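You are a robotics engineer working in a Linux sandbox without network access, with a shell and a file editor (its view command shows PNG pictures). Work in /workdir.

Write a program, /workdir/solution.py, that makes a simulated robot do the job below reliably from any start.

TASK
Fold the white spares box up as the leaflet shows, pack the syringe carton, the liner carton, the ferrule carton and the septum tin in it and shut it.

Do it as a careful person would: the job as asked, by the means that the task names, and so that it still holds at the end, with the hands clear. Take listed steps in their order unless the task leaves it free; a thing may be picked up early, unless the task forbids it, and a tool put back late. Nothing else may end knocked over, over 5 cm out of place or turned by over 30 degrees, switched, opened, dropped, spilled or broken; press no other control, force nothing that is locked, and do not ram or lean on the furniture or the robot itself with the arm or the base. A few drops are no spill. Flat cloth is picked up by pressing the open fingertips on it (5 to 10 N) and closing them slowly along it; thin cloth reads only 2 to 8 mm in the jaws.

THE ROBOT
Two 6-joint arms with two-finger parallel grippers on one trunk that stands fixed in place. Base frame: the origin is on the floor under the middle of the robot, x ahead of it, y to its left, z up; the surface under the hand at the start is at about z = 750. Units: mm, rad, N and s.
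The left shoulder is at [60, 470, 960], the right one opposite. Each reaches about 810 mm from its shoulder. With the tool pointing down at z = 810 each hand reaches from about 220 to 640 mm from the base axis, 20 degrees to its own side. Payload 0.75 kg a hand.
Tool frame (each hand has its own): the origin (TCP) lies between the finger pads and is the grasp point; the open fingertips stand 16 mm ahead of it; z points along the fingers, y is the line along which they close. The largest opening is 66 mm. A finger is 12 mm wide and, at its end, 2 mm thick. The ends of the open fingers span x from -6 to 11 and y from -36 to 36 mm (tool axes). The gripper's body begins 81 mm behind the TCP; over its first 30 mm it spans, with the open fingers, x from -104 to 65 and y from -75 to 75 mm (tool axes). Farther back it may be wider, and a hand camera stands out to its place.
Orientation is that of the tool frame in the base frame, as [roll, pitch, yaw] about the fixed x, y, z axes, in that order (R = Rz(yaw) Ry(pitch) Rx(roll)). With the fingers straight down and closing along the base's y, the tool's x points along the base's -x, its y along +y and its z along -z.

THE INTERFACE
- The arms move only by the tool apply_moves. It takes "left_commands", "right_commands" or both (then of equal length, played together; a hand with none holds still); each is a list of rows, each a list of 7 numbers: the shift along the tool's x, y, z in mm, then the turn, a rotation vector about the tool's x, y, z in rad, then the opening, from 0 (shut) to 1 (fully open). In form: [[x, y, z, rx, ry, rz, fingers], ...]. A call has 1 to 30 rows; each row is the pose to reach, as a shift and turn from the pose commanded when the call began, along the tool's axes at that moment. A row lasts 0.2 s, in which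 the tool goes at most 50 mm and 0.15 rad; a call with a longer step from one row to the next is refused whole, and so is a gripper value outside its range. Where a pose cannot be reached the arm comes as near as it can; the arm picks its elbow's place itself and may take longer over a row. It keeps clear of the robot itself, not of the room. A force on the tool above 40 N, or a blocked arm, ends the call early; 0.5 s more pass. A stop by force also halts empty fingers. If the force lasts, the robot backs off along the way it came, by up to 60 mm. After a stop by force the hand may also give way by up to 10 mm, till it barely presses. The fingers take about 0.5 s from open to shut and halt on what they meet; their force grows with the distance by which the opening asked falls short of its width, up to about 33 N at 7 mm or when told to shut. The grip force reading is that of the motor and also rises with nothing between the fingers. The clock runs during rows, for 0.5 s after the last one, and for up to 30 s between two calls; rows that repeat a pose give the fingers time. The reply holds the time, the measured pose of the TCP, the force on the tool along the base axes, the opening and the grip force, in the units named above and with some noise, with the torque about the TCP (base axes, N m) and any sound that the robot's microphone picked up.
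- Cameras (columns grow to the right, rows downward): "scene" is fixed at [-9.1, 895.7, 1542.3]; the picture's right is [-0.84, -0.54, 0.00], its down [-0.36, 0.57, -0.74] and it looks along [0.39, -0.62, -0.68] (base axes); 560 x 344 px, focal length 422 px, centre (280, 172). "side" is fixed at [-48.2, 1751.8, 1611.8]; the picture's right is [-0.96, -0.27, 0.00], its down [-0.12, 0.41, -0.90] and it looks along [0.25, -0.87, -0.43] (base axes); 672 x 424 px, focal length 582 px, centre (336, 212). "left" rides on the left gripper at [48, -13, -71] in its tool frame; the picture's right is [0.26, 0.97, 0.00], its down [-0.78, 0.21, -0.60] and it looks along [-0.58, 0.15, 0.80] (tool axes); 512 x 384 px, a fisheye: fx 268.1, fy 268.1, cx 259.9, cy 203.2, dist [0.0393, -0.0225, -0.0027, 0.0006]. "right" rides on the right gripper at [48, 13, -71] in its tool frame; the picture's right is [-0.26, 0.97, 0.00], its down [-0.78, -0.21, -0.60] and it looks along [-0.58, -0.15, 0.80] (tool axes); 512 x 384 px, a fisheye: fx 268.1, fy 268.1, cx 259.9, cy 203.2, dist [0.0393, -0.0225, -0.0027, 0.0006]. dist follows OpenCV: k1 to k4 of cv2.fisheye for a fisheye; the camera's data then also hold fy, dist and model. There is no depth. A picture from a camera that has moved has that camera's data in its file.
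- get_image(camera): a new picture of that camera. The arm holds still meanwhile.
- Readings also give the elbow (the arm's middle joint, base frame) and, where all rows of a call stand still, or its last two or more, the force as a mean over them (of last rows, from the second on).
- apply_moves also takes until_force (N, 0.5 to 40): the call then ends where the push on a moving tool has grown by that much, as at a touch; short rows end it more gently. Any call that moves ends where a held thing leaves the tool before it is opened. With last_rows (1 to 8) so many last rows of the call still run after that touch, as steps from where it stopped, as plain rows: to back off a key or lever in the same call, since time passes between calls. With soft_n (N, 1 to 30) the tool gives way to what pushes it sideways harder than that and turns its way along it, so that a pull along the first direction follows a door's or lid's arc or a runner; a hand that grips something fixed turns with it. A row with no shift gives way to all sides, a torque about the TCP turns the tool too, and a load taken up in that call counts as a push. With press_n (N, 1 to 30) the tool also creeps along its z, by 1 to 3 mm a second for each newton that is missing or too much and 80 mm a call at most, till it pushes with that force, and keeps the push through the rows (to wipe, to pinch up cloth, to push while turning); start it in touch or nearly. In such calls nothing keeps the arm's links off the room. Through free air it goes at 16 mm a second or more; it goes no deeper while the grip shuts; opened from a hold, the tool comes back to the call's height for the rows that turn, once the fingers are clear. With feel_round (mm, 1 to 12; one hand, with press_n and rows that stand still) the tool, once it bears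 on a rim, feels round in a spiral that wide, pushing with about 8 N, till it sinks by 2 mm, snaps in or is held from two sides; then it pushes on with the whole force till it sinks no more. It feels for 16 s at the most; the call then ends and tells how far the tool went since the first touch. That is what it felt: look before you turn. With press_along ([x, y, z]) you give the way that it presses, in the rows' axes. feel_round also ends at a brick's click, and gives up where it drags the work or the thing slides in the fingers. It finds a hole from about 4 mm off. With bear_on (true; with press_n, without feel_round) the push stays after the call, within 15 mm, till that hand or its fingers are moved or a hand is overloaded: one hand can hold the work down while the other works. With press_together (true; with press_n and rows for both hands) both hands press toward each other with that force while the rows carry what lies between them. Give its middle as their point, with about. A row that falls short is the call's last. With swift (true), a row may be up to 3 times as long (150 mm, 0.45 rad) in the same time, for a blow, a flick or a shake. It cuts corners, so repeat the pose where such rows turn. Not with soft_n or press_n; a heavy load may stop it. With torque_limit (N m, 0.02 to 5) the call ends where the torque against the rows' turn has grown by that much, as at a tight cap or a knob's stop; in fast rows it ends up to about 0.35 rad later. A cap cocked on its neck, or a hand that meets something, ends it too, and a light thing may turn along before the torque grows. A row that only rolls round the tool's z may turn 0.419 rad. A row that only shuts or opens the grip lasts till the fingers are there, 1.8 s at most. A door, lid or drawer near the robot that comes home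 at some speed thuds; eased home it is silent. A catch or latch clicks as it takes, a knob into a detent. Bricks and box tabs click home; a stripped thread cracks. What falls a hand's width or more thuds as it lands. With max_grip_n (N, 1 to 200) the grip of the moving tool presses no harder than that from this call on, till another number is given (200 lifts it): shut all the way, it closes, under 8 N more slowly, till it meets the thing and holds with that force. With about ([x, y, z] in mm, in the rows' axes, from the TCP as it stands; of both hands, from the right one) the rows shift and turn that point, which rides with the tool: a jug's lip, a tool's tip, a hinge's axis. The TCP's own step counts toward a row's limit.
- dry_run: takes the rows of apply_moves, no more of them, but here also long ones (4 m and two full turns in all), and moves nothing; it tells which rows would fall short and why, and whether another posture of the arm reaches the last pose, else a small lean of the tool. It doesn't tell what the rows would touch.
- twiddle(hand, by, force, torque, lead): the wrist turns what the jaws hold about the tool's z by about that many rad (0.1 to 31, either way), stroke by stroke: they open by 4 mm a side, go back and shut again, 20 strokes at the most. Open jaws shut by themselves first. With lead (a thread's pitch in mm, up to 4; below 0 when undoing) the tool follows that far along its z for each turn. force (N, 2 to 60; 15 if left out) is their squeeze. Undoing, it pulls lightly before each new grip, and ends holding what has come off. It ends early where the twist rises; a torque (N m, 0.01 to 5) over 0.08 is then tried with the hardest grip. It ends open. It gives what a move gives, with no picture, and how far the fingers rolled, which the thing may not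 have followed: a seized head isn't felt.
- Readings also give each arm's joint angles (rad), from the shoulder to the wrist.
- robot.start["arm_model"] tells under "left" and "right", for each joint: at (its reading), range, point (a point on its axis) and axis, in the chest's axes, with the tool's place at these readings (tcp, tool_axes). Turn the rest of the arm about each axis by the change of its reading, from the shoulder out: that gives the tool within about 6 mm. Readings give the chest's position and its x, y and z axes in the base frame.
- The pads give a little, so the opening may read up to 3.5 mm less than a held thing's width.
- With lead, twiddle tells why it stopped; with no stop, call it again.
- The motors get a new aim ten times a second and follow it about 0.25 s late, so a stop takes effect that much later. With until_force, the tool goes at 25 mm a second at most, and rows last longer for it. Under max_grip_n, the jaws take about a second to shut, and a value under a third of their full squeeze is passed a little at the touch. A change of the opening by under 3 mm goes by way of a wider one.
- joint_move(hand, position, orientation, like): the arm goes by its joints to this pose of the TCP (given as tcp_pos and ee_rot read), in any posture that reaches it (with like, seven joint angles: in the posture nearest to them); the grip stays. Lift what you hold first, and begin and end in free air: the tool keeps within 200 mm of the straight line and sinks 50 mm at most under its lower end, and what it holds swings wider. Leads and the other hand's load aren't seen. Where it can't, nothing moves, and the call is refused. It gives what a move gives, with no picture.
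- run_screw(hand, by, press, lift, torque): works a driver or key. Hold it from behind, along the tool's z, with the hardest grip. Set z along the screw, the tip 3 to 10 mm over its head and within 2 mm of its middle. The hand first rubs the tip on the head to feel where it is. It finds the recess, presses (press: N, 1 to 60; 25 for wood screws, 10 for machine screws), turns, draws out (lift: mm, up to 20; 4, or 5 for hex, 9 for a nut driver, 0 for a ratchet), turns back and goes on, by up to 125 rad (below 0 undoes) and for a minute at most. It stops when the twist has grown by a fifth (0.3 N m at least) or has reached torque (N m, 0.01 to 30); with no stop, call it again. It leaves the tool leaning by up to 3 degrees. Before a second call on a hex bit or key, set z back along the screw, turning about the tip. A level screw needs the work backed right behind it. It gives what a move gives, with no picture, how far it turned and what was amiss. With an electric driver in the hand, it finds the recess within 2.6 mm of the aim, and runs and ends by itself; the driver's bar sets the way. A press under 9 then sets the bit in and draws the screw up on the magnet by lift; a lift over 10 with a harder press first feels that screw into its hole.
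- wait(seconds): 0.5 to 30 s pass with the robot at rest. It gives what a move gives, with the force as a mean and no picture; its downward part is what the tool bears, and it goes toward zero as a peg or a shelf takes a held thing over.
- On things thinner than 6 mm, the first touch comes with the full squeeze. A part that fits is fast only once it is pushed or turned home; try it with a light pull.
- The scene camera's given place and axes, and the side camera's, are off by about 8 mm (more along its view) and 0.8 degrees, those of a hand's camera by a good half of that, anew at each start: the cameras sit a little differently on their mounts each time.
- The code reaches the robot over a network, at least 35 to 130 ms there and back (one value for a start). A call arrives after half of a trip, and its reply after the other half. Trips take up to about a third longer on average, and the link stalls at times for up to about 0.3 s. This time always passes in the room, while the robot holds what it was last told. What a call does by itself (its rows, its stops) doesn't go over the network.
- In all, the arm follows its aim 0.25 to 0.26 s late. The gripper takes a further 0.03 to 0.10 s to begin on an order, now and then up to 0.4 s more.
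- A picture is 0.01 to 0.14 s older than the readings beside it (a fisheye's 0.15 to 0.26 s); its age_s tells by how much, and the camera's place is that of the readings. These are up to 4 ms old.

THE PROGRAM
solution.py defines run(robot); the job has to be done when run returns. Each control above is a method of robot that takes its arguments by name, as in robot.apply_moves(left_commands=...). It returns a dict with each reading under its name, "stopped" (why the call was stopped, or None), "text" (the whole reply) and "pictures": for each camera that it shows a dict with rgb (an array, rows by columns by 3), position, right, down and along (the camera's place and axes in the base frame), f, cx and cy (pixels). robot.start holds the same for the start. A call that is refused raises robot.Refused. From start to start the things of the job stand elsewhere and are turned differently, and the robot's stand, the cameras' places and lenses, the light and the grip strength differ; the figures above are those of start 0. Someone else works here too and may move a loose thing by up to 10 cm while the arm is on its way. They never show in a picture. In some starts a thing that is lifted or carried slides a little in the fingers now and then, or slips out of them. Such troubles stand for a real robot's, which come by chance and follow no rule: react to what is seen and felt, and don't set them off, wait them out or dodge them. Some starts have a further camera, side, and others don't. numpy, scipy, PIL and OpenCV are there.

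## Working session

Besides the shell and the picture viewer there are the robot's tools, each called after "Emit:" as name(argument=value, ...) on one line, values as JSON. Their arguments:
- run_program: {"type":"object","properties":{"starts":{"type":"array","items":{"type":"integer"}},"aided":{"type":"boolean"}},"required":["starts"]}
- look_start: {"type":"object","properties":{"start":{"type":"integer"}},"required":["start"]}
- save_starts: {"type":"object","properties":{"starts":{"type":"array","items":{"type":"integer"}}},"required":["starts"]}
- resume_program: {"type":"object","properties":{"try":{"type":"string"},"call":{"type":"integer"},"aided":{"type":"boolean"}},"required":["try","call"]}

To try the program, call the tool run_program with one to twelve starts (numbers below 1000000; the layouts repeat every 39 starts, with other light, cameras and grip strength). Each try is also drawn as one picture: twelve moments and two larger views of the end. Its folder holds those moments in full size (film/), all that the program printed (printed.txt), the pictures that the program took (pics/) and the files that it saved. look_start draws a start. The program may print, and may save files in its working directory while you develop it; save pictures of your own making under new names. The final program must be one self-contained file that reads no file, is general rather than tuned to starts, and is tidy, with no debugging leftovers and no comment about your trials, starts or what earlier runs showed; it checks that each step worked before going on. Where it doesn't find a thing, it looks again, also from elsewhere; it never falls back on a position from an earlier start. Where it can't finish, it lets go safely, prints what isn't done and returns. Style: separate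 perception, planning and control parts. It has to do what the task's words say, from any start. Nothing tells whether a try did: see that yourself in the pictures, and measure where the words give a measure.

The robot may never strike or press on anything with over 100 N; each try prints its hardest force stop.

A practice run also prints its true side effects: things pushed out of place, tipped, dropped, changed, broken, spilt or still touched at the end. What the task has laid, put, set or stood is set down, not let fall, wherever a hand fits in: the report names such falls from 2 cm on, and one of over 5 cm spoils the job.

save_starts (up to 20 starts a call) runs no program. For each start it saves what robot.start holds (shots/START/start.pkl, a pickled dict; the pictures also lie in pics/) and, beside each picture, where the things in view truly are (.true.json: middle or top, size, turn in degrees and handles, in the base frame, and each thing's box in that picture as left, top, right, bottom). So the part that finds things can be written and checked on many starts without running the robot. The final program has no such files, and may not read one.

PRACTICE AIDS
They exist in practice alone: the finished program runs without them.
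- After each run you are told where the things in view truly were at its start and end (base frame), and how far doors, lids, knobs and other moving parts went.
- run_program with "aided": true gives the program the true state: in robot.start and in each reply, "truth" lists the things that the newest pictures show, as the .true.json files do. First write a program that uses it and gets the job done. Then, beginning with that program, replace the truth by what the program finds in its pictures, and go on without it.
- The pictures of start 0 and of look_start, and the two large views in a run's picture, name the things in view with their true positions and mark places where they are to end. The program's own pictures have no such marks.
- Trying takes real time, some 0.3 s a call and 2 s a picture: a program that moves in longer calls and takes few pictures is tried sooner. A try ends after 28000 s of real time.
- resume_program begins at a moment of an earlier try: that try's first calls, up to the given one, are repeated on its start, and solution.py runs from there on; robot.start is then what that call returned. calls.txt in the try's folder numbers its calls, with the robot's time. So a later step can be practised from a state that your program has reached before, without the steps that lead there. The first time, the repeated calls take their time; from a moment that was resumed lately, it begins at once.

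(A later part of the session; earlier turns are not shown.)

```bash
cd /workdir; cat new/c_model.py new/d_see.py
```

```text
# =====================================================================================
# The box: panels of the blank in the floor's frame (x to its right, y to its back, z up)
# =====================================================================================

TABLE_Z = 750.0
CARD = 2.9          # thickness of the card


class Panel:
    def __init__(self, parent, outline, hinge=None, outward=None):
        """The outline is convex; the hinge is a point of the crease, outward leads away from it."""
        self.parent = parent
        self.outline = np.array(outline, float)
        if cv2.contourArea(self.outline.astype(np.float32), True) < 0:
            self.outline = self.outline[::-1]
        sides = np.roll(self.outline, -1, 0) - self.outline
        self.normals = np.c_[sides[:, 1], -sides[:, 0]] / np.linalg.norm(sides, axis=1)[:, None]
        self.offsets = (self.normals * self.outline).sum(1)
        if parent:
            self.hinge, self.outward = vec(*hinge, CARD / 2), vec(*outward, 0)
            self.axis = np.cross(self.outward, Z)
            self.length = float((self.outline @ outward).max() - np.dot(hinge, outward))

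    def outside(self, xy):
        """How far points of the panel's plane lie beyond its outline."""
        return (xy @ self.normals.T - self.offsets).max(-1)


def _blank():
    def across(*half):
        return list(half) + [(-x, y) for x, y in reversed(half)]

    panels = {"floor": Panel(None, across((91.5, -81.5), (91.5, 81.5))),
              "front": Panel("floor", across((92.5, -134.7), (92.5, -81.5)), (0, -81.5), (0, -1)),
              "top": Panel("front", across((89, -141.5), (89, -134.7)), (0, -134.7), (0, -1)),
              "inner": Panel("top", across((85.5, -191.3), (88.5, -141.5)), (0, -141.5), (0, -1)),
              "back": Panel("floor", across((92, 81.5), (92, 135)), (0, 81.5), (0, 1)),
              "lid": Panel("back", across((87.5, 135), (87.5, 288)), (0, 135), (0, 1)),
              "flap": Panel("lid", across((83.5, 288), (71.5, 333.5)), (0, 288), (0, 1))}
    ear = [(95, 78), (142.5, 78), (142, 121.5), (133, 137.7), (95, 137.7)]
    wing = [(87.5, 142.3), (101, 146.7), (112, 156.7), (124, 173.3), (132.5, 191.7), (132.5, 265.7), (87.5, 282)]
    for s, tag in ((-1, "l"), (1, "r")):
        side = [(s * x, y) for x, y in ((91.5, -78), (144.7, -78), (144.7, 78), (91.5, 78))]
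        panels["side_" + tag] = Panel("floor", side, (s * 91.5, 0), (s, 0))
        for e, end in ((-1, "f"), (1, "b")):
            panels["ear_" + tag + end] = Panel("side_" + tag, [(s * x, e * y) for x, y in ear], (s * 118, e * 78), (0, e))
        panels["wing_" + tag] = Panel("lid", [(s * x, y) for x, y in wing], (s * 87.5, 212), (s, 0))
    return panels


PANELS = _blank()
NAMES = list(PANELS)
HINGES = NAMES[1:]


def carried_by(hinge, name):
    while name and name != hinge:
        name = PANELS[name].parent
    return name == hinge


def panel_poses(floor, angles):
    """Pose of every panel's flat coordinates, from the floor's pose and the folds' angles."""
    poses = {"floor": floor}
    for name in HINGES:
        p = PANELS[name]
        poses[name] = poses[p.parent] @ turn_about(p.hinge, p.axis, angles.get(name, 0.0))
    return poses


def finger_corners(opening, side):
    """Corners of the last 30 mm of a finger in the tool's frame; side is the sign of its y."""
    half = opening / 2
    return np.array([(x, side * (half + y), TIP) for x in (-2.2, 7.45) for y in (0, 2.4)]
                    + [(x, side * (half + y), TIP - 30) for x in (-12.75, 13.75) for y in (2.85, 14.6)])


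class Thing:
    """A thing to pack: its size, its colour and its slot on the box's floor."""

    def __init__(self, name, size, hues, chroma, slot, is_round=False):
        self.name, self.size, self.slot, self.is_round = name, size, slot, is_round
        self.hues, self.chroma = hues, chroma


THINGS = [Thing("syringe carton", (135, 30, 20), (132, 188), 0.075, (0, -36)),
          Thing("liner carton", (92, 36, 18), (208, 240), 0.21, (-35, 8)),
          Thing("ferrule carton", (50, 36, 18), (36, 60), 0.24, (2, 53)),
          Thing("septum tin", (44, 44, 20), (-18, 16), 0.22, (47, 14), is_round=True)]


# =====================================================================================
# Perception: one Gaussian belief over the arms' errors, the box's place and its folds
# =====================================================================================

class Belief:
    def __init__(self):
        self.x, self.P, self.at = np.zeros(0), np.zeros((0, 0)), {}

    def add(self, name, sigma):
        n, k = len(self.x), len(sigma)
        self.at[name] = np.arange(n, n + k)
        self.x = np.r_[self.x, np.zeros(k)]
        self.P = np.pad(self.P, (0, k))
        self.reset(name, 0.0, sigma)

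    def reset(self, name, mean, sigma):
        i = self.at[name]
        self.x[i] = mean
        self.P[i, :] = self.P[:, i] = 0
        self.P[i, i] = np.square(sigma)

    def loosen(self, name, sigma):
        i = self.at[name]
        self.P[i, i] += np.square(sigma)

    def __getitem__(self, name):
        return self.x[self.at[name]]

    def sigma(self, name):
        return np.sqrt(np.diag(self.P)[self.at[name]])

    def solve(self, x, J, residual, noise, reach):
        """A robust step from x: the new mean, its covariance and the measurements' weights."""
        prior = np.linalg.inv(self.P)
        new, weight = x, np.ones(len(residual))
        for _ in range(6):
            w = weight / noise**2
            H = prior + J.T @ (J * w[:, None])
            new = x + np.linalg.solve(H, J.T @ (w * residual) - prior @ (x - self.x))
            weight = 1 / (1 + ((residual - J @ (new - x)) / reach)**2)**2
        P = np.linalg.inv(H)
        return new, (P + P.T) / 2, weight


class HandEye:
    """How a hand and its camera truly lie, given the readings: joint offsets, sag and mount."""

    def __init__(self, belief, chain, side):
        self.belief, self.chain, self.side = belief, chain, side
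        s = 1 if side == "left" else -1
        axes = [[s * 0.2568, -0.7751, -0.5773], [0.9665, s * 0.206, s * 0.1532], [0, -0.5973, 0.802]]
        self.mount = pose(Rotation.from_matrix(axes).as_matrix(), (48.1, -s * 12.85, -71.1))
        belief.add(side + " joints", [0.01, 0.012, 0.012, 0.04, 0.04, 0.04, 0.002, 0.003])
        belief.add(side + " base", [3, 3, 1.5])
        belief.add(side + " mount", [2.2, 2.2, 5, 0.005, 0.005, 0.005])

    def loads(self, q):
        """Gravity's torque (N m) on the shoulder and the elbow."""
        elbow, wrist, turns = self.chain.frames(q)
        ahead = turns[0][:, 0]
        hand = wrist + 70 * turns[5][:, 2]
        outer = 7.4 * (elbow + wrist) / 2 + 6.9 * hand
        about_elbow = (outer - 14.3 * elbow) @ ahead
        about_shoulder = about_elbow + 18.2 * (elbow - self.chain.shoulder) @ ahead
        return vec(about_shoulder, about_elbow) / 1000

    def _terms(self, q):
        """The joints' errors for each unknown."""
        terms = np.eye(6, 8)
        terms[1, 6], terms[2, 7] = self.loads(q) - (6.0, 2.6)
        return terms

    def tool(self, q, x=None):
        """The tool's true pose at the read joints q."""
        x, at = self.belief.x if x is None else x, self.belief.at
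        return pose(None, x[at[self.side + " base"]]) @ self.chain.forward(q + self._terms(q) @ x[at[self.side + " joints"]])

    def joints(self, T, near):
        """The joints that are read when the tool truly has the pose T; None out of reach."""
        q = self.chain.inverse(pose(None, -self.belief[self.side + " base"]) @ T, near)
        return None if q is None else q - self._terms(q) @ self.belief[self.side + " joints"]

    def camera(self, q, x):
        """The poses of the tool and its camera at the read joints q."""
        at = self.belief.at
        tool = self.tool(q, x) @ from_six(x[at["play"]])
        return tool, tool @ self.mount @ from_six(x[at[self.side + " mount"]])

    def twists(self, q, x):
        """For each block of unknowns the camera's twists about the base's origin."""
        tool, camera = self.camera(q, x)
        return {self.side + " joints": self.chain.jacobian(q, np.zeros(3)) @ self._terms(q),
                self.side + " base": np.eye(6, 3), "play": own_twists(tool), self.side + " mount": own_twists(camera)}


def own_twists(T):
    """Twists about the base's origin of shifts along and turns about a frame's own axes."""
    R, p = T[:3, :3], T[:3, 3]
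    return np.block([[R, np.cross(p, R.T).T], [np.zeros((3, 3)), R]])


class Marks:
    """Short pieces of the creases, slots and cut edges of the blank."""

    def __init__(self, piece=19.0):
        rows = []
        for k, (name, p) in enumerate(PANELS.items()):
            joined = [c for c in PANELS.values() if c.parent == name] + ([p] if p.parent else [])
            for a, b, n in zip(p.outline, np.roll(p.outline, -1, 0), p.normals):
                crease = next((c for c in joined if max(abs((e - c.hinge[:2]) @ c.outward[:2]) for e in (a, b)) < 0.1), None)
                length = np.linalg.norm(b - a)
                if (crease is None or crease is p) and length > 12:
                    cuts = np.linspace(2 / length, 1 - 2 / length, max(1, round(length / piece)) + 1)
                    rows += [(k, crease is p, *(a + (b - a) * s), *(a + (b - a) * t), *n) for s, t in zip(cuts, cuts[1:])]
        rows = np.array(rows, float)
        self.panel, self.crease = rows[:, 0].astype(int), rows[:, 1] > 0
        self.a, self.b, self.normal = (np.c_[rows[:, i:i + 2], np.zeros(len(rows))] for i in (2, 4, 6))
        self.parent = np.array([NAMES.index(PANELS[NAMES[k]].parent or "floor") for k in self.panel])
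        self.carried = np.array([[carried_by(h, NAMES[k]) for h in HINGES] for k in self.panel])

    def seen_from(self, poses, eye):
        """Ends of every piece as it shows from a point, the width of its dark line (0: a plain edge)
        and whether the other panels leave it in sight."""
        stack = np.array([poses[n] for n in NAMES])
        R, origin = stack[self.panel, :3, :3], stack[self.panel, :3, 3]
        a, b, out = (np.einsum("nij,nj->ni", R, v) for v in (self.a + Z * CARD / 2, self.b + Z * CARD / 2, self.normal))
        a, b = a + origin, b + origin
        to_eye = eye - (a + b) / 2
        to_eye /= np.linalg.norm(to_eye, axis=1)[:, None]
        own, other = R[:, :, 2], stack[self.parent, :3, 2]
        faces, other_faces, cut_faces = ((v * to_eye).sum(1) for v in (own, other, out))
        inside = self.crease & (faces > 0) & (other_faces > 0)
        outside = self.crease & (faces <= 0) & (other_faces <= 0)
        dark_cut = ~self.crease & (cut_faces > 0.35)
        middle = (own + other) / np.maximum(1 + (own * other).sum(1), 0.5)[:, None]
        rim = np.cross(b - a, to_eye)
        rim *= (np.sign((rim * out).sum(1)) / np.linalg.norm(rim, axis=1))[:, None]
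        shift = np.where(self.crease[:, None], rim, own * np.sign(faces)[:, None])
        shift[inside], shift[outside], shift[dark_cut] = middle[inside], -0.8 * middle[outside], 0
        a, b = a + shift * CARD / 2, b + shift * CARD / 2
        width = np.where(inside, 5.0, np.where(dark_cut, CARD * cut_faces, 0.0))
        grazing = (np.abs(faces) < 0.12) | (outside & ((own * other).sum(1) > 0.9))
        return a, b, width, ~(hidden(a, eye, poses) | hidden(b, eye, poses) | grazing)


def hidden(points, eye, poses, margin=1.5):
    """Which points have a panel between them and the eye."""
    covered = np.zeros(len(points), bool)
    distance = np.linalg.norm(points - eye, axis=1)
    for name, panel in PANELS.items():
        back = inv(poses[name] @ pose(None, Z * CARD / 2))
        p, e = apply(back, points), apply(back, eye)
        share = p[:, 2] / (p[:, 2] - e[2] + 1e-9)
        hit = p + share[:, None] * (e - p)
        covered |= (share * distance > 3) & (share < 1) & (np.abs(p[:, 2]) > 0.4) & (panel.outside(hit[:, :2]) < margin)
    return covered


def colour_masks(view):
    """For each thing the pixels that have its colour, once the light's tint is taken out.
    Glare pales a colour but leaves its chroma; shade dims it but leaves its saturation."""
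    rgb = cv2.GaussianBlur(view.rgb.astype(np.float32), (0, 0), 0.6)
    darkest = rgb.min(2)
    white = np.median(rgb[darkest >= np.percentile(darkest, 85)], 0)
    hue, saturation, value = cv2.split(cv2.cvtColor(rgb / white, cv2.COLOR_RGB2HSV))
    chroma, masks = saturation * value, {}
    for thing in THINGS:
        of_hue = (hue - thing.hues[0]) % 360 < thing.hues[1] - thing.hues[0]
        in_shade = (saturation > 2.7 * thing.chroma) & (chroma > 0.55 * thing.chroma)
        masks[thing] = ndimage.binary_opening(of_hue & ((chroma > thing.chroma) | in_shade), np.ones((2, 2)))
    return masks


def blobs(mask):
    """The pixels of each patch of a mask, the largest first."""
    labels, count = ndimage.label(ndimage.binary_dilation(mask, iterations=3))
    found = [np.argwhere(mask & (labels == k + 1))[:, ::-1] for k in range(count)]
    return sorted((px for px in found if len(px) > 40), key=len, reverse=True)


class EdgeImage:
    """Responses of a picture to dark lines and plain edges, across given pieces of line."""

    STEP = 0.5

    def __init__(self, view):
        self.view = view
        rgb = view.rgb.astype(np.float32)
        self.log = np.log(rgb + 8)
        bright = np.percentile(rgb.max(2), 85)
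        dark = ndimage.binary_opening(rgb.max(2) < 0.36 * bright, iterations=3)
        covered = dark.astype(np.uint8)
        for mask in colour_masks(view).values():
            for px in blobs(mask):
                cv2.fillConvexPoly(covered, cv2.convexHull(px.astype(np.int32)), 1)
        clear = ~ndimage.binary_dilation(covered, iterations=4)
        self.burnt = ndimage.uniform_filter((rgb.min(2) > 243).astype(np.float32), 7)
        clear[:3], clear[-3:], clear[:, :3], clear[:, -3:] = False, False, False, False
        self.clear = clear.astype(np.float32)

    def respond(self, line, normal, width, reach):
        """line: pixels along each piece. Gives the offsets and the response at each of them."""
        pad = 20
        offsets = np.arange(-np.ceil(reach / self.STEP) - pad, np.ceil(reach / self.STEP) + pad + 1) * self.STEP
        px = line[:, :, None, :] + offsets[None, None, :, None] * normal[:, None, None, :]
        strips = self.view.sample(self.log, px)
        profile = 0.5 * (strips.mean(1) + np.median(strips, 1))
        grey = profile.mean(2)
        tint = profile - grey[..., None]
        response = np.zeros(grey.shape)
        scale = np.where(width > 0, np.clip(np.round(0.8 * width) / 2, 1.0, 4.0), 0.0)
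        for s in np.unique(scale):
            k, sigma = scale == s, max(s, 1.0) / self.STEP
            if s > 0:
                response[k] = 2.5 * sigma**2 * ndimage.gaussian_filter1d(grey[k], sigma, 1, order=2)
            else:
                slope, hue = (ndimage.gaussian_filter1d(v[k], sigma, 1, order=1) for v in (grey, tint))
< truncated lines 311-324 >
...       line = np.abs(cv2.filter2D(across, -1, stroke / stroke.sum())) - cv2.filter2D(np.abs(along), -1, stroke / stroke.sum())
            line = cv2.GaussianBlur(cv2.dilate(np.sqrt(np.clip(line / 0.02, 0, 1)) * self.clear, np.ones((5, 5))), (0, 0), 1.5)
            maps.append((line - line[self.clear > 0].mean() - 0.1) * self.clear)
        return np.array(maps)


def best_peaks(offsets, response, spread, floor):
    """For each row the likeliest peak, given how far from zero it may lie: offset and height."""
    left, here, right = response[:, :-2], response[:, 1:-1], response[:, 2:]
    peak = (here > left) & (here >= right) & (here > floor) & (left > 0) & (right > 0)
    score = peak * np.sqrt(np.clip(here, 0, 8 * floor)) * np.exp(-0.5 * (offsets[1:-1] / spread[:, None])**2)
    rows, k = np.arange(len(score)), score.argmax(1)
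    a, b, c = left[rows, k], here[rows, k], right[rows, k]
    fine = 0.5 * (a - c) / np.minimum(a - 2 * b + c, -1e-9)
    found = score[rows, k] > 0.01 * np.sqrt(floor)
    return np.where(found, offsets[k + 1] + fine * (offsets[1] - offsets[0]), 0.0), b * found


Fit = collections.namedtuple("Fit", "score share x P")


class Tracker:
    """Fits the jointed model of the box and the fingers' outline to the hand cameras' pictures."""

    PLAY = [0.3, 0.3, 0.3, 0.002, 0.002, 0.002]

    def __init__(self, chains):
        self.belief = Belief()
        self.eyes = {side: HandEye(self.belief, chain, side) for side, chain in chains.items()}
        self.belief.add("play", self.PLAY)
        self.belief.add("box", [1, 1, 1, 1, 1, 1])
        self.belief.add("folds", np.full(len(HINGES), 1e-3))
        self.marks = Marks()
        self.quality = (0.0, 0.0)

    # ---- state

    def floor(self, x=None):
        b = (self.belief.x if x is None else x)[self.belief.at["box"]]
        return pose(_rz(b[5]), b[:3] + Z * TABLE_Z) @ from_six(vec(0, 0, 0, b[3], b[4], 0))

    def angles(self, x=None):
        return dict(zip(HINGES, np.degrees((self.belief.x if x is None else x)[self.belief.at["folds"]])))

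    def poses(self, x=None):
        return panel_poses(self.floor(x), self.angles(x))

    def place_box(self, x, y, yaw, mm, deg):
        self.belief.reset("box", [x, y, 0, 0, 0, np.radians(yaw)], [mm, mm, 0.7, 1e-3, 1e-3, np.radians(deg)])

    def box_may_move(self, mm, deg):
        self.belief.loosen("box", [mm, mm, 0, 0, 0, np.radians(deg)])
        self.belief.loosen("folds", np.where(np.abs(self.belief["folds"]) > 0.1, np.radians(deg / 2), 0.0))

    def camera(self, view, side, near):
        """The true pose of the hand camera that took a picture."""
        return self.eyes[side].camera(self._joints(view, side, near), self.belief.x)[1]

    def expect(self, hinge, angle, spread):
        i = self.belief.at["folds"][HINGES.index(hinge)]
        self.belief.x[i] = np.radians(angle)
        self.belief.P[i, :] = self.belief.P[:, i] = 0
        self.belief.P[i, i] = np.radians(spread)**2

    # ---- measurements

    def _joints(self, view, side, near):
        eye = self.eyes[side]
        return eye.chain.inverse(view.T @ inv(eye.mount), near)

    def _slopes(self, view, camera, points, normal):
        """Change of each point's pixel, along its normal, for a twist of the point (n x 6)."""
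        base = view.project(points, camera)
        g = np.stack([((view.project(points + 0.01 * e, camera) - base) * normal).sum(1) for e in (X, Y, Z)], 1) / 0.01
        return np.c_[g, np.cross(points, g)]

    def _predict(self, view, side, q, x):
        """The pieces in sight: pixels along them, normals, dark widths, pixels per mm and the Jacobian."""
        eye, at, m = self.eyes[side], self.belief.at, self.marks
        camera, poses = eye.camera(q, x)[1], self.poses(x)
        a, b, width, visible = m.seen_from(poses, camera[:3, 3])
        line = view.project(a[:, None] + (b - a)[:, None] * np.linspace(0.03, 0.97, 9)[None, :, None], camera)
        along = line[:, -1] - line[:, 0]
        length = np.linalg.norm(along, axis=1) + 1e-9
        normal = np.c_[-along[:, 1], along[:, 0]] / length[:, None]
        centre = line[:, 4]
        visible &= (length > 6) & (line.min((1, 2)) > 0) & (centre[:, 0] < view.width) & (centre[:, 1] < view.height)
        slopes = self._slopes(view, camera, (a + b) / 2, normal)
        zoom = np.linalg.norm(slopes[:, :3], axis=1)
        apart = centre[None] - centre[:, None]
        across, lengthwise = (np.abs((apart * v[:, None]).sum(2)) for v in (normal, along / length[:, None]))
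        rival = (np.abs(normal @ normal.T) > 0.95) & (lengthwise < 0.55 * length[:, None]) & visible[None]
        rival &= across < np.maximum(3.5, 1.6 * width * zoom)[:, None]
        np.fill_diagonal(rival, False)
        visible &= ~rival.any(1)
        J = np.zeros((len(a), len(x)))
        for block, twists in eye.twists(q, x).items():
            J[:, at[block]] = -slopes @ twists
        box = own_twists(poses["floor"])
        box[:3, :3] = np.eye(3)
        J[:, at["box"]] = slopes @ box
        for k, name in enumerate(HINGES):
            axis, point = poses[name][:3, :3] @ PANELS[name].axis, apply(poses[name], PANELS[name].hinge)
            J[:, at["folds"][k]] = m.carried[:, k] * (slopes @ np.r_[np.cross(point, axis), axis])
        k = np.flatnonzero(visible)
        return line[k], normal[k], width[k] * zoom[k], zoom[k], J[k]

    def _fit(self, image, side, q):
        """Fits the belief to a picture; gives a score and the share of the expected edges that were found."""
        belief, view = self.belief, image.view
        x, P = belief.x.copy(), belief.P
        for doubt in (1, 0.6, 0.35, 0.2, 0.1, 0.04, 0):
            line, normal, width, zoom, J = self._predict(view, side, q, x)
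            clear = view.sample(image.clear, line).min(1) > 0.99 if len(line) else np.zeros(0, bool)
            if clear.sum() < 8:
                return 0.0, 0.0
            noise = np.hypot(np.where(width > 0, 0.5, 0.7), 0.45 * zoom)
            before, now = (np.sqrt(((J @ C) * J).sum(1)) for C in (belief.P, P))
            spread = np.minimum(np.sqrt((doubt * before)**2 + now**2 + noise**2), 20)
            offsets, response = image.respond(line, normal, width, 3 * spread.max())
            offset, height = best_peaks(offsets, response, 1.3 * spread, 0.018)
            ok = clear & (height > 0)
            reach = 2.5 * np.hypot(noise, 0.4 * doubt * before)
            trust = noise * np.sqrt(1 + 0.03 / np.maximum(height, 1e-3)) * (1 + 2 * doubt)
            x, P, weight = belief.solve(x, J[ok], offset[ok], trust[ok], reach[ok])
        belief.x, belief.P = x, P
        evidence = (weight * np.sqrt(np.minimum(height[ok] / 0.08, 1))).sum()
        found = np.zeros(len(ok), bool)
        found[ok] = weight > 0.5
        expected = max((found | (clear & (view.sample(image.burnt, line).mean(1) < 0.5))).sum(), 8)
        return evidence - 0.4 * expected, found.sum() / expected

    def _search(self, image, side, q, count=6):
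        """The likeliest places (x, y, yaw) of a box that has been pushed away, with its folds as they were."""
        view, camera = image.view, self.eyes[side].camera(q, self.belief.x)[1]
        floor, angles, strength = self.floor(), self.angles(), image.by_direction()
        steps = np.arange(-130, 131, 5.0)
        shifts = np.dstack(np.meshgrid(steps, steps, indexing="ij") + (np.zeros((len(steps),) * 2),))
        turns, scores = np.arange(-30, 31, 3.0), []
        for turn in turns:
            poses = panel_poses(turn_about(floor[:3, 3], Z, turn) @ floor, angles)
            a, b, _, visible = self.marks.seen_from(poses, camera[:3, 3])
            a, b = (view.project(e[visible, None, None] + shifts, camera) for e in (a, b))
            d, middle = b - a, np.round((a + b) / 2).astype(int)
            direction = np.round(np.arctan2(d[..., 1], d[..., 0]) / np.pi * len(strength)).astype(int) % len(strength)
            scores.append(strength[direction, middle[..., 1].clip(0, view.height - 1), middle[..., 0].clip(0, view.width - 1)].sum(0))
        scores = np.array(scores)
        peaks = np.argwhere(scores == ndimage.maximum_filter(scores, 3))
        peaks = peaks[np.argsort(-scores[tuple(peaks.T)])[:count]]
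        return [(*(floor[:2, 3] + shifts[i, j, :2]), yaw_of(floor) + turns[k]) for k, i, j in peaks]

    def see_box(self, view, side, near, guesses=({},)):
        """Takes in one picture of the box, trying each guess of some folds' angles; those far from the expected ones
        need better proof. If none fits well, it tries other errors of the wrist and other places of the box.
        Tells whether the box was found; if not, the belief stays as it was."""
        belief, expected = self.belief, self.angles()
        belief.reset("play", 0.0, self.PLAY)
        image, q, before = EdgeImage(view), self._joints(view, side, near), (belief.x, belief.P)
        wrist = belief.at[side + " joints"][3:6]

        def surprise(guess):
            return min(sum(abs(angle - expected[hinge]) for hinge, angle in guess.items()) / 16, 4.0)

        def assume(guess):
            belief.x, belief.P = before[0].copy(), before[1].copy()
            for hinge, angle in guess.items():
                self.expect(hinge, angle, 5.0)

        def attempt(guess, place=None, wrist_error=0.0):
            assume(guess)
            belief.x[wrist] += wrist_error
            if place:
                self.place_box(*place, 3.0, 1.5)
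            score, share = self._fit(image, side, q)
            return Fit(score - surprise(guess), share, belief.x, belief.P)

        def best_of(fits):
            return max(fits, key=lambda fit: fit.score)

        def place_of(fit):
            return (*self.floor(fit.x)[:2, 3], yaw_of(self.floor(fit.x)))

        likeliest, unsure_of_wrist = min(guesses, key=surprise), np.diag(belief.P)[wrist].min() > 0.03**2
        best = best_of(attempt(guess) for guess in guesses)
        if best.share < 0.8 and unsure_of_wrist:
            best = best_of([best] + [attempt(likeliest, None, e) for e in itertools.product((-0.05, 0, 0.05), repeat=3)])
        if best.share < 0.78:
            assume(likeliest)
            moved = best_of(attempt(likeliest, place) for place in self._search(image, side, q))
            moved = best_of(attempt(guess, place_of(moved)) for guess in guesses)
            best = moved if moved.score > best.score + 1.5 else best
        self.quality = best[:2]
        found = best.share >= 0.62 and best.score > 1
        belief.x, belief.P = (best.x, best.P) if found else before
        return found

    def see_fingers(self, view, side, opening):
        """Finds how the camera sits on its mount from the outline of the open fingers."""
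        belief, eye = self.belief, self.eyes[side]
        at = belief.at[side + " mount"]
        grey = view.rgb.astype(np.float32).mean(2)
        x, P, good = belief.x.copy(), belief.P, 0
        for spread in (9, 5, 2.5, 1.2, 0.8):
            camera = eye.mount @ from_six(x[at])
            ends, centres = [], []
            for s in (-1, 1):
                corners = finger_corners(opening, s)
                seen = apply(inv(camera), corners)
                hull = cv2.convexHull((seen[:, :2] / seen[:, 2:]).astype(np.float32), returnPoints=False).ravel()
                for i, j in zip(hull, np.roll(hull, 1)):
                    if abs(i - j) == 4 or (abs(i - j) == 2 and max(i, j) < 4):
                        for t in np.linspace(0.1, 0.9, 6) if abs(i - j) == 4 else (0.3, 0.5, 0.7):
                            ends.append([corners[i] + (corners[j] - corners[i]) * (t + d) for d in (-0.03, 0, 0.03)])
                            centres.append(corners.mean(0))
            ends = np.array(ends)
            line = view.project(ends, camera)
            normal = (line[:, 2] - line[:, 0]) @ [[0, 1], [-1, 0]]
            normal *= (np.sign(((line[:, 1] - view.project(centres, camera)) * normal).sum(1))
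                       / np.linalg.norm(normal, axis=1))[:, None]
            offsets = np.arange(-3 * spread - 3, 3 * spread + 3.1, 0.25)
            profile = view.sample(grey, line[:, :, None] + offsets[None, None, :, None] * normal[:, None, None]).mean(1)
            response = ndimage.gaussian_filter1d(profile, 3, 1, order=1) * (np.roll(profile, 10, 1) < 75)
            offset, height = best_peaks(offsets, response, np.full(len(line), 1.5 * spread), 3.0)
            ok = height > 0
            J = np.zeros((len(line), len(x)))
            J[:, at] = -self._slopes(view, camera, ends[:, 1], normal) @ own_twists(camera)
            x, P, weight = belief.solve(x, J[ok], offset[ok], np.full(ok.sum(), 0.3 + 0.1 * spread), 1.2 * spread)
            good = (weight > 0.6).sum() / len(line)
        if good > 0.7:
            belief.x, belief.P = x, P
        return good > 0.7

    def find_blank(self, view, side, near):
        """Searches a picture for the creases of the flat blank; gives how clearly they stand out."""
        camera = self.camera(view, side, near)
        cell, corner = 2.0, vec(0, -300)
        grid = np.stack(np.meshgrid(np.arange(420), np.arange(580), indexing="ij"), -1) * cell + corner
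        px = view.project(np.dstack([grid, np.full(grid.shape[:2], TABLE_Z + CARD)]), camera)
        image = EdgeImage(view)
        grey, clear = view.sample(image.log.mean(2), px), view.sample(image.clear, px) > 0.99
        rough = ndimage.uniform_filter(np.abs(grey - ndimage.gaussian_filter(grey, 3)), 11)
        best = (-np.inf,)
        pieces = [(a[:2], b[:2]) for a, b, c in zip(self.marks.a, self.marks.b, self.marks.crease) if c]
        for yaw in np.arange(-45, 60, 1.5):
            turn = rot(Z, yaw)[:2, :2]
            level = cv2.getRotationMatrix2D((290, 210), -yaw, 1.0)
            score = 0
            g, ok = (cv2.warpAffine(v.astype(np.float32), level, (580, 420), borderValue=0) for v in (grey, clear & (rough < 0.06)))
            for axis in (0, 1):
                sigma = [5.0, 5.0]
                sigma[axis] = 1.5
                ridge = np.clip(ndimage.gaussian_filter(g, sigma, order=[2 * (axis == 0), 2 * (axis == 1)]), -0.006, 0.006)
                ridge = ndimage.maximum_filter1d(ridge * ndimage.minimum_filter(ok > 0.99, 7), 3, axis)
                template = np.zeros((151, 341), np.float32)
                for a, b in pieces:
                    if abs(a[axis] - b[axis]) < 1:
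                        cv2.line(template, *[tuple(np.round(e[::-1] / cell + (170, 75)).astype(int)) for e in (a, b)], 1.0)
                score = score + cv2.filter2D(ridge.astype(np.float32), -1, template, borderType=cv2.BORDER_CONSTANT)
            i, j = np.unravel_index(score.argmax(), score.shape)
            place = corner + cell * (vec(210, 290) + turn @ (vec(i, j) - (210, 290)))
            best = max(best, (float(score[i, j]), *place, yaw))
        self.place_box(*best[1:], 4.0, 1.5)
        return best[0]
```

```bash
cd /workdir; cat new/f_plan.py new/j_lid.py
```

```text
# =====================================================================================
# Planning: the tool's paths, and places for the box that both arms can work at
# =====================================================================================

TIP_MIDDLE = 2.6                    # the middle of the fingertips along the tool's x
INNER, MIDDLE, OUTER = -1, 0, 1     # which fingertip a point is meant for
DECK_X, DECK_Z = 192.0, 822.0       # front and top of the robot's own deck
FREE_DEPTH = 372.0                  # from the bench's near edge to the leaflet and the glassware
BODY_POINTS = 25                    # the last so many of a hand's points lie on the gripper's body
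SLANT = -48.0                       # the right hand's tilt at the front wall


class Step:
    """A pose for the tool to pass, with the fingers' opening in mm (None: as before).
    Where it bears on something, it is to push down with that many newtons."""

    def __init__(self, T, opening=None, push=0.0):
        self.T, self.opening, self.push = T, opening, push

    def raised(self, mm):
        return Step(pose(None, mm * Z) @ self.T, self.opening)

    def drawn_back(self, mm):
        return Step(self.T @ pose(None, -mm * Z), self.opening)


def xz(x, z):
    return vec(x, 0, z)


def tool_pose(point, along, closing, opening=0.0, finger=MIDDLE, flip=1):
    """The pose that has a fingertip at the point; the OUTER finger is the one on the closing axis' far side."""
    z = unit(along)
    y = flip * unit(np.asarray(closing, float) - z * (z @ closing))
    R = np.c_[np.cross(y, z), y, z]
    return pose(R, np.asarray(point, float) - R @ (TIP_MIDDLE, flip * finger * opening / 2, TIP))


def spring_back(held):
    """The angle at which a crease comes to rest after it was held at an angle."""
    return 0.62 * max(held - 11.0, 0.0)


class Crease:
    """Paths in the plane across a level crease: x leads out along the flat flap and z up, from the hinge's axis.
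    A tool with a positive tilt leans over the panel that the flap hangs on; lean tips it along the crease."""

    def __init__(self, floor, name, flip=1, along=0.0, lean=0.0):
        p = PANELS[name]
        across = np.cross(Z, p.outward)
        self.frame = floor @ pose(np.c_[p.outward, across, Z], p.hinge + along * across)
        self.name, self.length, self.flip, self.lean = name, p.length, flip, lean

    @staticmethod
    def on_flap(angle, r, outside=0.0):
        return xz(r * cos(angle) + outside * sin(angle), r * sin(angle) - outside * cos(angle))

    def tool(self, point, tilt, opening=0.0, finger=MIDDLE):
        along = xz(sin(tilt), -cos(tilt)) * cos(self.lean) + Y * sin(self.lean)
        return self.frame @ tool_pose(point, along, xz(cos(tilt), sin(tilt)), opening, finger, self.flip)

    def step(self, point, tilt, opening=0.0, finger=MIDDLE, push=0.0):
        return Step(self.tool(point, tilt, opening, finger), opening, push)

    def abreast(self, point, tilt, push=0.0):
        """A step with the open fingers side by side along the crease."""
        return Step(self.frame @ tool_pose(point, xz(sin(tilt), -cos(tilt)), Y, flip=self.flip), FULL_OPENING, push)

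    def fingertips(self, T, opening):
        """Where the inner and the outer fingertip of a tool's pose lie."""
        return apply(inv(self.frame) @ T, [(TIP_MIDDLE, k * self.flip * opening / 2, TIP) for k in (INNER, OUTER)])


class Grip:
    """A hold on a panel, given as the tool's pose in the blank's flat coordinates."""

    def __init__(self, floor, angles, name, held):
        self.floor, self.angles, self.name, self.held = floor, dict(angles), name, held

    @classmethod
    def at(cls, floor, angles, name, point, along, flip):
        return cls(floor, angles, name, tool_pose((*point, CARD / 2), (*along, 0), Z, flip=flip))

    @classmethod
    def taken(cls, floor, angles, name, T):
        return cls(floor, angles, name, inv(panel_poses(floor, angles)[name]) @ T)

    def step(self, angles=None, opening=0.0, push=0.0):
        return Step(panel_poses(self.floor, {**self.angles, **(angles or {})})[self.name] @ self.held, opening, push)

    def path(self, *keys, push=0.0):
        """Steps that take the folds from their angles through each set of new ones."""
        steps, last = [], self.angles
        for key in keys:
            count = int(max(abs(key[h] - last[h]) for h in key) / 9) + 1
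            steps += [self.step({**last, **{h: last[h] + t * (key[h] - last[h]) for h in key}}, 0.0, push)
                      for t in np.arange(1, count + 1) / count]
            last = {**last, **key}
        return steps


def grips_on(floor, angles, name):
    """The ways to hold an upright side, an ear, a wing or the raised lid's flap, each with its demerit."""
    panel = PANELS[name]
    s = np.sign(panel.hinge[0])
    if name.startswith("side"):
        ways = [((s * 130, 0), (-s * cos(lean), sin(lean)), abs(lean)) for lean in (0, -15, 15)]
    elif name.startswith("ear"):
        ways = [((s * 128.5, panel.hinge[1] + 39 * panel.outward[1]), (-s, 0), 0)]
    elif name.startswith("wing"):
        ways = [((s * 125.5, 256), (-s * sin(lean), -cos(lean)), abs(lean - 20)) for lean in (0, 10, 20, 30)]
    else:
        ways = [((0, 319), (sin(lean), -cos(lean)), abs(lean)) for lean in (0, -15, 15)]
    return [(Grip.at(floor, angles, name, point, along, flip), cost) for point, along, cost in ways for flip in (1, -1)]


def front_point(front, top, inner, r, outside=0.0):
    """A point of the inner wall, r from its hinge, in the plane across the front wall's crease."""
    return (Crease.on_flap(front, PANELS["front"].length) + Crease.on_flap(front + top, PANELS["top"].length)
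            + Crease.on_flap(front + top + inner, r, outside))


def hand_points(opening):
    """Points on the fingers and on the front of the gripper's body, in the tool's frame."""
    fingers = [(x, s * (opening / 2 + y), TIP - back) for s in (-1, 1)
               for x, y, back in ((TIP_MIDDLE, 1, 0), (0, 8, 20), (0, 12, 45), (0, 12, 70))]
    return np.array(fingers + [(x, y, -81) for x in (-104, -62, -20, 22, 65) for y in (-75, -38, 0, 38, 75)], float)


def box_points(poses, names=NAMES):
    """Points all over the box, or over some of its panels, some 20 mm apart."""
    points = []
    for name in names:
        panel = PANELS[name]
        low, high = panel.outline.min(0), panel.outline.max(0)
        grid = np.meshgrid(*[np.linspace(a, b, int((b - a) / 20) + 2) for a, b in zip(low, high)], [CARD / 2])
        points.append(apply(poses[name], np.stack(grid, -1).reshape(-1, 3)))
    return np.vstack(points)


class Workplace:
    """What stands round the box, and what follows from it for paths and places."""

    def __init__(self):
        self.edge, self.tray = DECK_X, None

    @property
    def far(self):
        return self.edge + FREE_DEPTH

    def has_room_at(self, point):
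        """Whether a point lies on the free part of the bench."""
        return self.edge - 25 < point[0] < self.far + 25 and -520 < point[1] < 660

    def level_at(self, point):
        return TRAY_FLOOR if self.tray.beyond([point]).max() < 0 else 0.0

    def clearance(self, arm, step):
        """How far the hand keeps from the deck, the bench, its own arm's foot and the things at the back."""
        p = apply(step.T, hand_points(step.opening or 0.0))
        deck = np.maximum(p[:, 0] - DECK_X, p[:, 2] - DECK_Z)
        foot = np.linalg.norm(p[:, :2] - arm.chain.shoulder[:2], axis=1) - 105
        back = self.far + 0.55 * (p[:, 2] - TABLE_Z) - p[:, 0]
        return min(deck.min(), foot.min(), back.min(), p[-BODY_POINTS:, 2].min() - TABLE_Z + 10)

    def ease(self, arm, steps):
        """How comfortably an arm follows a path: up to 1, and below 0 where it cannot."""
        q, joints, wrist = arm.posture(steps[0].T), np.pi, np.pi
        for step in steps:
            q = None if q is None else arm.eye.joints(step.T, q)
            if q is None:
                return -2.0
            joints, wrist = min(joints, arm.chain.margin(q), (q[2] - 0.35) / 2), min(wrist, abs(q[4]))
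        room = min(self.clearance(arm, step) for step in steps)
        return min((joints - 0.02) / 0.25, 0.3 + wrist / 0.4, room / 15, 1.0)

    def choose(self, arm, ways, path):
        """Of some ways, each with its demerit, the number of the one whose path suits the arm best."""
        merits = [self.ease(arm, path(way)) - cost / 100 for way, cost in ways]
        if max(merits) < -1:
            raise Trouble(f"the {arm.side} arm has no room for the move")
        return int(np.argmax(merits))

    def clear_of_tray(self, x, y, yaw, half_width, front, gap):
        """The first place from y on at which the box, reaching so far to its front, keeps a gap to the tray."""
        def footprint(y):
            return Patch(apply(flat_pose(x, y, 0, yaw), (0, (100 - front) / 2, 0)), yaw, (2 * half_width, 100 + front, 0))

        while self.tray and self.tray.gap(footprint(y)) < gap:
            y += 2.0
        return x, y, yaw

    def place_for_right_side(self, floor):
        yaw = np.clip(yaw_of(floor), -12, 12)
        reach = box_points(panel_poses(flat_pose(0, 0, 0, yaw), {}))[:, 0].max()
        return self.clear_of_tray(min(self.edge + 170, 420, self.far - reach - 5), 290, yaw, 130, 192, 10)

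    def place_for_left_side(self):
        return self.clear_of_tray(np.clip(self.edge + 175, 425, 440), 305, 0.0, 130, 192, 10)

    def place_for_ears(self):
        x = np.clip(self.edge + 165, 400, self.far - 148)
        return self.clear_of_tray(x, x - 110, 0.0, 110, 192, 10)

    def place_for_front(self, angle):
        """A place as near to the right arm as the tray allows, with the front wall at an angle."""
        x, front, gap = (382, 192, 32) if angle < 13 else (362, 85 + 26 / np.tan(np.radians(angle)), 8)
        return self.clear_of_tray(max(self.edge + 112, x), 235, -10.0, 93, front, gap)

    def place_for_lid(self):
        return self.clear_of_tray(np.clip(self.edge + 135, 390, self.far - 138), 225, -5.0, 93, 85, 12)

    def place_for_closing(self):
        return self.clear_of_tray(max(self.edge + 108, 345), 215, -5.0, 93, 85, 8)


def way_through_air(arm, target, obstacles):
    """Steps to a target with the joints turning evenly, lifted where the hand would come near the box or the bench."""
    q0, q1 = arm.q_aim, arm.posture(target.T)
    if arm.chain.margin(q1) < 0.01:
        raise Trouble(f"the {arm.side} arm cannot reach {target.T[:3, 3].round()}")
    count = int(max(np.abs(q1 - q0).max() / 0.12, np.linalg.norm(target.T[:3, 3] - arm.aim.T[:3, 3]) / 18)) + 1
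    poses = [arm.eye.tool(q0 + t * (q1 - q0)) for t in np.linspace(0, 1, count + 1)]
    hand, needed = hand_points(max(target.opening, arm.aim.opening)), []
    if arm.load is not None:
        hand = np.vstack([hand, arm.load])
    for T in poses:
        p = apply(T, hand)
        near = np.linalg.norm(p[:, None, :2] - obstacles[None, :, :2], axis=2) < 32
        below = np.where(near, obstacles[None, :, 2] + 14, TABLE_Z + 45).max(1, initial=TABLE_Z + 45)
        needed.append(T[2, 3] + (below - p[:, 2]).max())
    needed = ndimage.maximum_filter1d(needed, 3)
    heights = np.minimum(np.maximum.accumulate(needed), np.maximum.accumulate(needed[::-1])[::-1])
    return [Step(T, arm.aim.opening if k == 0 else target.opening).raised(max(h - T[2, 3], 0.0))
            for k, (T, h) in enumerate(zip(poses, heights))] + [target]


class Hold:
    """A way to hold a thing from above: across its width or its length, with the fingers tilted in their own plane."""

    def __init__(self, size, across, tilt):
        self.width, self.tilt = size[across], tilt
        turn = rot(Z, 0 if across else 90)
        along = turn @ xz(sin(tilt), -cos(tilt))
        height = max(size[2] - 22, 4.5) + 4.8 * sin(abs(tilt))
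        self.T = tool_pose(height * Z + 8 * along * (1, 1, 0), along, turn @ Y)

    def step(self, patch, turn, opening):
        """The hold on a thing that lies as the patch does, or turned into itself."""
        return Step(patch.pose @ pose(rot(Z, turn)) @ self.T, opening)

    def around(self, patch, turn, gap):
        return self.step(patch, turn, min(self.width + 2 * gap, FULL_OPENING))


class Packing:
    """Where things are to go and how they are held, given the box and where the other things lie."""

    WALLS = [((0, -78), (183, 10)), ((-62, 78), (60, 8)), ((62, 78), (60, 8)), ((-92, 0), (4, 163)), ((92, 0), (4, 163))]
    FINGER = [(0, 2.4, 5), (8, 5.6, 7), (15, 8.5, 9), (30, 14.6, 13), (48, 19, 14), (70, 24, 15)]

    def __init__(self, bench, poses, others):
        self.bench, self.floor, self.others = bench, poses["floor"], others
        self.walls = [self.in_box(middle, 0, (*size, 55), 0.0) for middle, size in self.WALLS]
        self.inside = self.in_box((0, 2), 0, (180, 150, 55), 0.0)
        self.lid = box_points(poses, ("lid", "wing_l", "wing_r", "flap"))

    def in_box(self, middle, yaw, size, base=CARD):
        return Patch(apply(self.floor, (*middle, 0)), yaw_of(self.floor) + yaw, size, base)

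    def room(self, step):
        """How far the hand keeps from the box and the other things."""
        fingers = [(k * x, s * (step.opening / 2 + y), TIP - back) for back, y, x in self.FINGER for k in (-1, 0, 1) for s in (-1, 1)]
        points = apply(step.T, np.vstack([fingers, hand_points(step.opening)[-BODY_POINTS:]]))
        to_lid = np.linalg.norm(points[:, None] - self.lid, axis=2).min() - 14
        return min([to_lid] + [block.distance(points).min() for block in self.walls + self.others])

    def best_turn(self, arm, thing, hold, patch, gap):
        """Of the turns of a thing into itself the one that suits the arm best, after its merit."""
        def merit(turn):
            step = hold.around(patch, turn, gap)
            ease = self.bench.ease(arm, [step, step.raised(75)])
            return ease if ease < 0 else min(ease, 0.8 + min(self.room(step), 2) / 10)

        return max((merit(turn), turn) for turn in range(0, 360, 18 if thing.is_round else 180))

    def transfer(self, arm, thing, origin, goal):
        """The best way to take a thing to a goal: merit, hold, turn at the origin, turn at the goal."""
        ways = []
        for across in (1,) if thing.is_round or origin.size[0] > 56 else (1, 0):
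            for tilt in (0, -10, 10, -20, 20, -30, 30, -40, 40):
                hold = Hold(origin.size, across, tilt)
                taking, setting = self.best_turn(arm, thing, hold, origin, 6), self.best_turn(arm, thing, hold, goal, 2.5)
                ways.append((min(taking[0], setting[0]) - abs(tilt) / 100, hold, taking[1], setting[1]))
        return max(ways, key=lambda way: way[0])

    def slot(self, thing, size):
        """A thing's place in the box: its own slot, or the nearest free one, or else on top of the others."""
        shifts = sorted(itertools.product(range(-100, 101, 4), repeat=2), key=lambda d: np.hypot(*d))
        for shift in shifts:
            middle = np.add(thing.slot, shift)
            if np.all(np.abs(middle - (0, 8)) + np.divide(size[:2], 2) <= (82, 64)):
                patch = self.in_box(middle, 0, size)
                if all(patch.gap(other) > 1 for other in self.others):
                    return patch
        patch = self.in_box((0, 0), 0, size)
        patch.base = max(other.base + other.size[2] for other in self.others if patch.gap(other) < 2)
        return patch

    def handover(self, arms, thing, origin):
        """A free place, on the tray or beside it, to which the one arm can bring a thing for the other."""
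        spots = itertools.product(np.arange(self.bench.edge + 40, 480, 15), range(-100, 141, 15), range(0, 180, 30))
        tray, best = self.bench.tray, (-np.inf, None)
        for x, y, yaw in sorted(spots, key=lambda s: np.hypot(s[0] - 330, 1.5 * (s[1] - 10))):
            spot = origin.at((x, y), yaw, self.bench.level_at((x, y, 0)))
            on_level = spot.corners()[:, 0].min() > self.bench.edge + 15 and (tray.holds(spot, 18) or tray.gap(spot) > 18)
            if on_level and all(spot.gap(other) > 16 for other in self.others) and self.inside.gap(spot) > 40:
                there = self.transfer(arms[0], thing, origin, spot)[0]
                merit = there if there < best[0] else min(there, self.transfer(arms[1], thing, spot, self.slot(thing, origin.size))[0])
                best = max(best, (merit, spot), key=lambda option: option[0])
                if merit > 0.45:
                    break
        if best[0] < 0:
            raise Trouble(f"no place to hand the {thing.name} over")
        return best[1]


class Closing:
    """Steps of both hands for shutting the lid, in the box's plane of symmetry."""

    def __init__(self, floor, angles):
        self.floor, self.slope = floor, angles["back"] + 0.75 * angles["lid"]

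    def behind(self, y, z, tilt, finger=INNER):
        """The open left hand, one finger above the other; the lower one is the inner."""
        T = tool_pose((0, y, z), (0, -sin(tilt), -cos(tilt)), (0, -cos(tilt), sin(tilt)), FULL_OPENING, finger, -1)
        return Step(self.floor @ T, FULL_OPENING)

    def in_front(self, y, z, tilt=50, push=0.0):
        """The open right hand, its fingers abreast."""
        T = tool_pose((0, y, z), (0, sin(tilt), -cos(tilt)), X, flip=-1)
        return Step(self.floor @ T, FULL_OPENING, push)

    def on_flap(self, lid, flap, gap=0.0):
        T = panel_poses(pose(), {"back": 90, "lid": lid, "flap": flap})["flap"]
        outward = -T[:3, 2]
        return self.in_front(*(apply(T, (0, 318, 0)) + outward * (gap + 4.8 * abs(outward @ (0, cos(50), sin(50)))))[1:])

    def pushing_up(self):
        """The upper finger slides down the lid's back till the back wall stands; then the hand tips the lid over."""
        def under_lid(slope, r):
            y, z = Crease.on_flap(slope, r, 4)[::2]
            return self.behind(81.5 + y, z, 55 if slope < 60 else 58, OUTER)

        start = self.slope - 10
        sliding = [under_lid(slope, r) for slope, r in ((60, 163), (72, 143)) if slope > start + 2]
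        return ([under_lid(start - 4, 235), under_lid(start, 228), under_lid(start + 2, 188)] + sliding + [under_lid(85, 118)]
                + [self.behind(y, 35, tilt) for y, tilt in ((100, 58), (86, 58), (85, 48), (85, 39))])


class Lid(Folder):
    """The right hand holds the box by its front wall while the left one raises the back, creases the lid and shuts it."""

    def pin_box(self):
        def on_ridge(x, z, push=0.0):
            return Crease(self.floor, "front", -1, along=-55).step(xz(x, z), SLANT, 0.5, push=push)

        if not self.right.aim.push:
            self.bring_to(self.bench.place_for_lid(), 25)
            self.robot.go(self.right, on_ridge(20, 110))
            self.robot.travel(self.right, [on_ridge(-15, 64)], speed=80)
            self.robot.move(self.right, [on_ridge(-15, 53, 15)], speed=25, rest=1)

    def unpin_box(self):
        self.robot.move(self.right, [self.right.aim.raised(12), self.right.aim.raised(30).drawn_back(40)], speed=80)

    def see(self, **folds):
        self.look(self.left, lambda: self.in_box((0, 215, 260), (0, -0.4, -1), Y), **folds)

    def square_ear(self, name):
        """The back wall only stands upright if the ears are out of its way."""
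        def turn():
            self.pin_box()
            self.roll(name, 160, 5, 95)

        self.until(lambda: self.look_at_ear(name) > 88, turn, 3, "turn a back ear in")

    def lift_by_flap(self):
        arm, robot = self.left, self.robot
        upright = ({"back": 45, "lid": 30, "flap": 20}, {"back": 88, "lid": 35, "flap": 0})
        resting = {"back": 44, "lid": 16, "flap": 20}

        def pinch():
            self.pin_box()
            self.pinch("flap")

        self.pin_box()
        if self.angle("back") > 6:
            grip = self.take("flap", lambda grip: [grip.step()] + grip.path(*upright))
            steps = grip.path(*upright)
        else:
            self.until(lambda: self.look_at_flap("flap", 60) > self.RAISED, pinch, 8, "lift the lid's flap")
            self.pin_box()
            self.fork(self.crease("flap", range(-20, 51, 10))())
            grip = Grip.taken(self.floor, {**self.tracker.angles(), "back": 0, "lid": 0, "flap": 90 + self.FORK_TILT}, "flap", arm.aim.T)
            steps = grip.path({"flap": 88}, {"back": 5, "lid": 18, "flap": 67}, *upright)
        robot.move(arm, steps, speed=80, turn=20, rest=1, carrying=True)
        robot.wait(4)
        robot.move(arm, Grip(grip.floor, upright[1], "flap", grip.held).path(resting), speed=80, turn=25, rest=1)
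        for name, angle in resting.items():
            self.tracker.expect(name, angle, 5)
        self.release(arm, 30)

    def raise_back(self):
        def raised():
            self.see(back=(40, 25, 12, 0), lid=(12, 0), flap=(20, 45))
            return self.angle("back") > 33

        for name in ("ear_lb", "ear_rb"):
            self.square_ear(name)
        self.until(raised, self.lift_by_flap, 4, "raise the back wall", act_first=True)

    def fold_wing(self, name):
        tops = iter((160, 163, 166, 168))

        def folded():
            self.see(**{name: (90, 75, 60, 40, 20, 0), "flap": (-5, 15)})
            return self.angle(name) > 86

        def fold():
            self.pin_box()
            self.roll(name, next(tops), 5, 92)

        self.until(folded, fold, 4, "fold a wing in", act_first=True)

    def fold_flap(self):
        """The flap is to stay springy, for it holds the lid shut by pressing on the front wall."""
        def folded():
            self.see(flap=(55, 40, 20, 0))
            return self.angle("flap") > 44

        def fold():
            self.pin_box()
            back = self.angle("back")
            bent, resting = {"back": back - 15, "flap": 100}, {"back": back, "flap": 55}
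            grip = self.take("flap", lambda grip: [grip.step()] + grip.path(bent))
            self.robot.move(self.left, grip.path(bent), rest=1)
            self.robot.wait(3)
            self.robot.move(self.left, Grip(grip.floor, {**grip.angles, **bent}, "flap", grip.held).path(resting))
            self.tracker.expect("flap", 55, 5)
            self.release(self.left, 30)

        self.until(folded, fold, 3, "fold the lid's flap", act_first=True)

    def fold_wings_and_flap(self):
        for name in ("wing_l", "wing_r"):
            self.fold_wing(name)
        self.fold_flap()
        self.unpin_box()
        self.park(self.right)

    def close(self):
        """The left hand pushes the back up and the lid over from behind; the right hand backs the box,
        tucks the flap in behind the front wall and presses the lid down."""
        left, right, robot = self.left, self.right, self.robot
        self.look(left, lambda: self.in_box((0, -20, 215), -Z, Y))
        plan = Closing(self.floor, self.tracker.angles())
        if min(self.bench.ease(right, [plan.in_front(-62, 56)]), self.bench.ease(left, plan.pushing_up())) < 0.2:
            self.bring_to(self.bench.place_for_closing())
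            plan = Closing(self.floor, self.tracker.angles())
        robot.go(right, plan.in_front(-110, 100, 45))
        robot.travel(right, [plan.in_front(-100, 42, 45)], speed=80)
        robot.travel(right, [plan.in_front(-86.5, 42, 45)], speed=40)
        steps = plan.pushing_up()
        robot.go(left, steps[0])
        robot.move(left, steps[1:-2], speed=65, rest=1)
        robot.move(left, steps[-2:], speed=40, turn=15, rest=1)
        robot.move(right, [plan.in_front(-125, 55), plan.in_front(-130, 100)], speed=80, rest=1)
        robot.travel(right, [plan.on_flap(64, self.angle("flap"), 8)], speed=60)
        robot.move(right, [plan.on_flap(64, 70), plan.in_front(-75, 86), plan.in_front(-62, 82)], speed=25, rest=1)
        for y, z, tilt in ((-61, 72, 33), (-62, 63, 27)):
            robot.move_both({right: [plan.in_front(y, z)], left: [plan.behind(84, 35, tilt)]}, speed=15, turn=10, rest=1)
        robot.move(right, [plan.in_front(-85, 68), plan.in_front(-100, 100)], speed=40)
        robot.move(left, [plan.behind(84, 35, 20), plan.behind(83, 35, 17)], speed=40, turn=15, rest=1)
        robot.move(right, [plan.in_front(-66, 80)], speed=60)
        robot.move(right, [plan.in_front(-66, 56, push=9)], speed=25, rest=2)
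        robot.move(left, [plan.behind(83, 35, 25), plan.behind(100, 40, 35), plan.behind(110, 140, 35)], speed=50, turn=20)
        robot.move(right, [plan.in_front(-66, 68), plan.in_front(-110, 130)], speed=40)

    def shut(self):
        def is_shut():
            self.robot.wait(4)
            self.tracker.expect("back", 88, 3)
            self.tracker.expect("lid", 93, 3)
            self.look(self.left, lambda: self.in_box((0, 40, 230), (-0.25, 0, -1), Y), 8.0,
                      back=(88, 50), lid=(93, 75, 50, 25), flap=(85, 55))
            return self.angle("back") > 82 and self.angle("back") + self.angle("lid") > 176

        self.until(is_shut, self.close, 4, "shut the lid", act_first=True)
```

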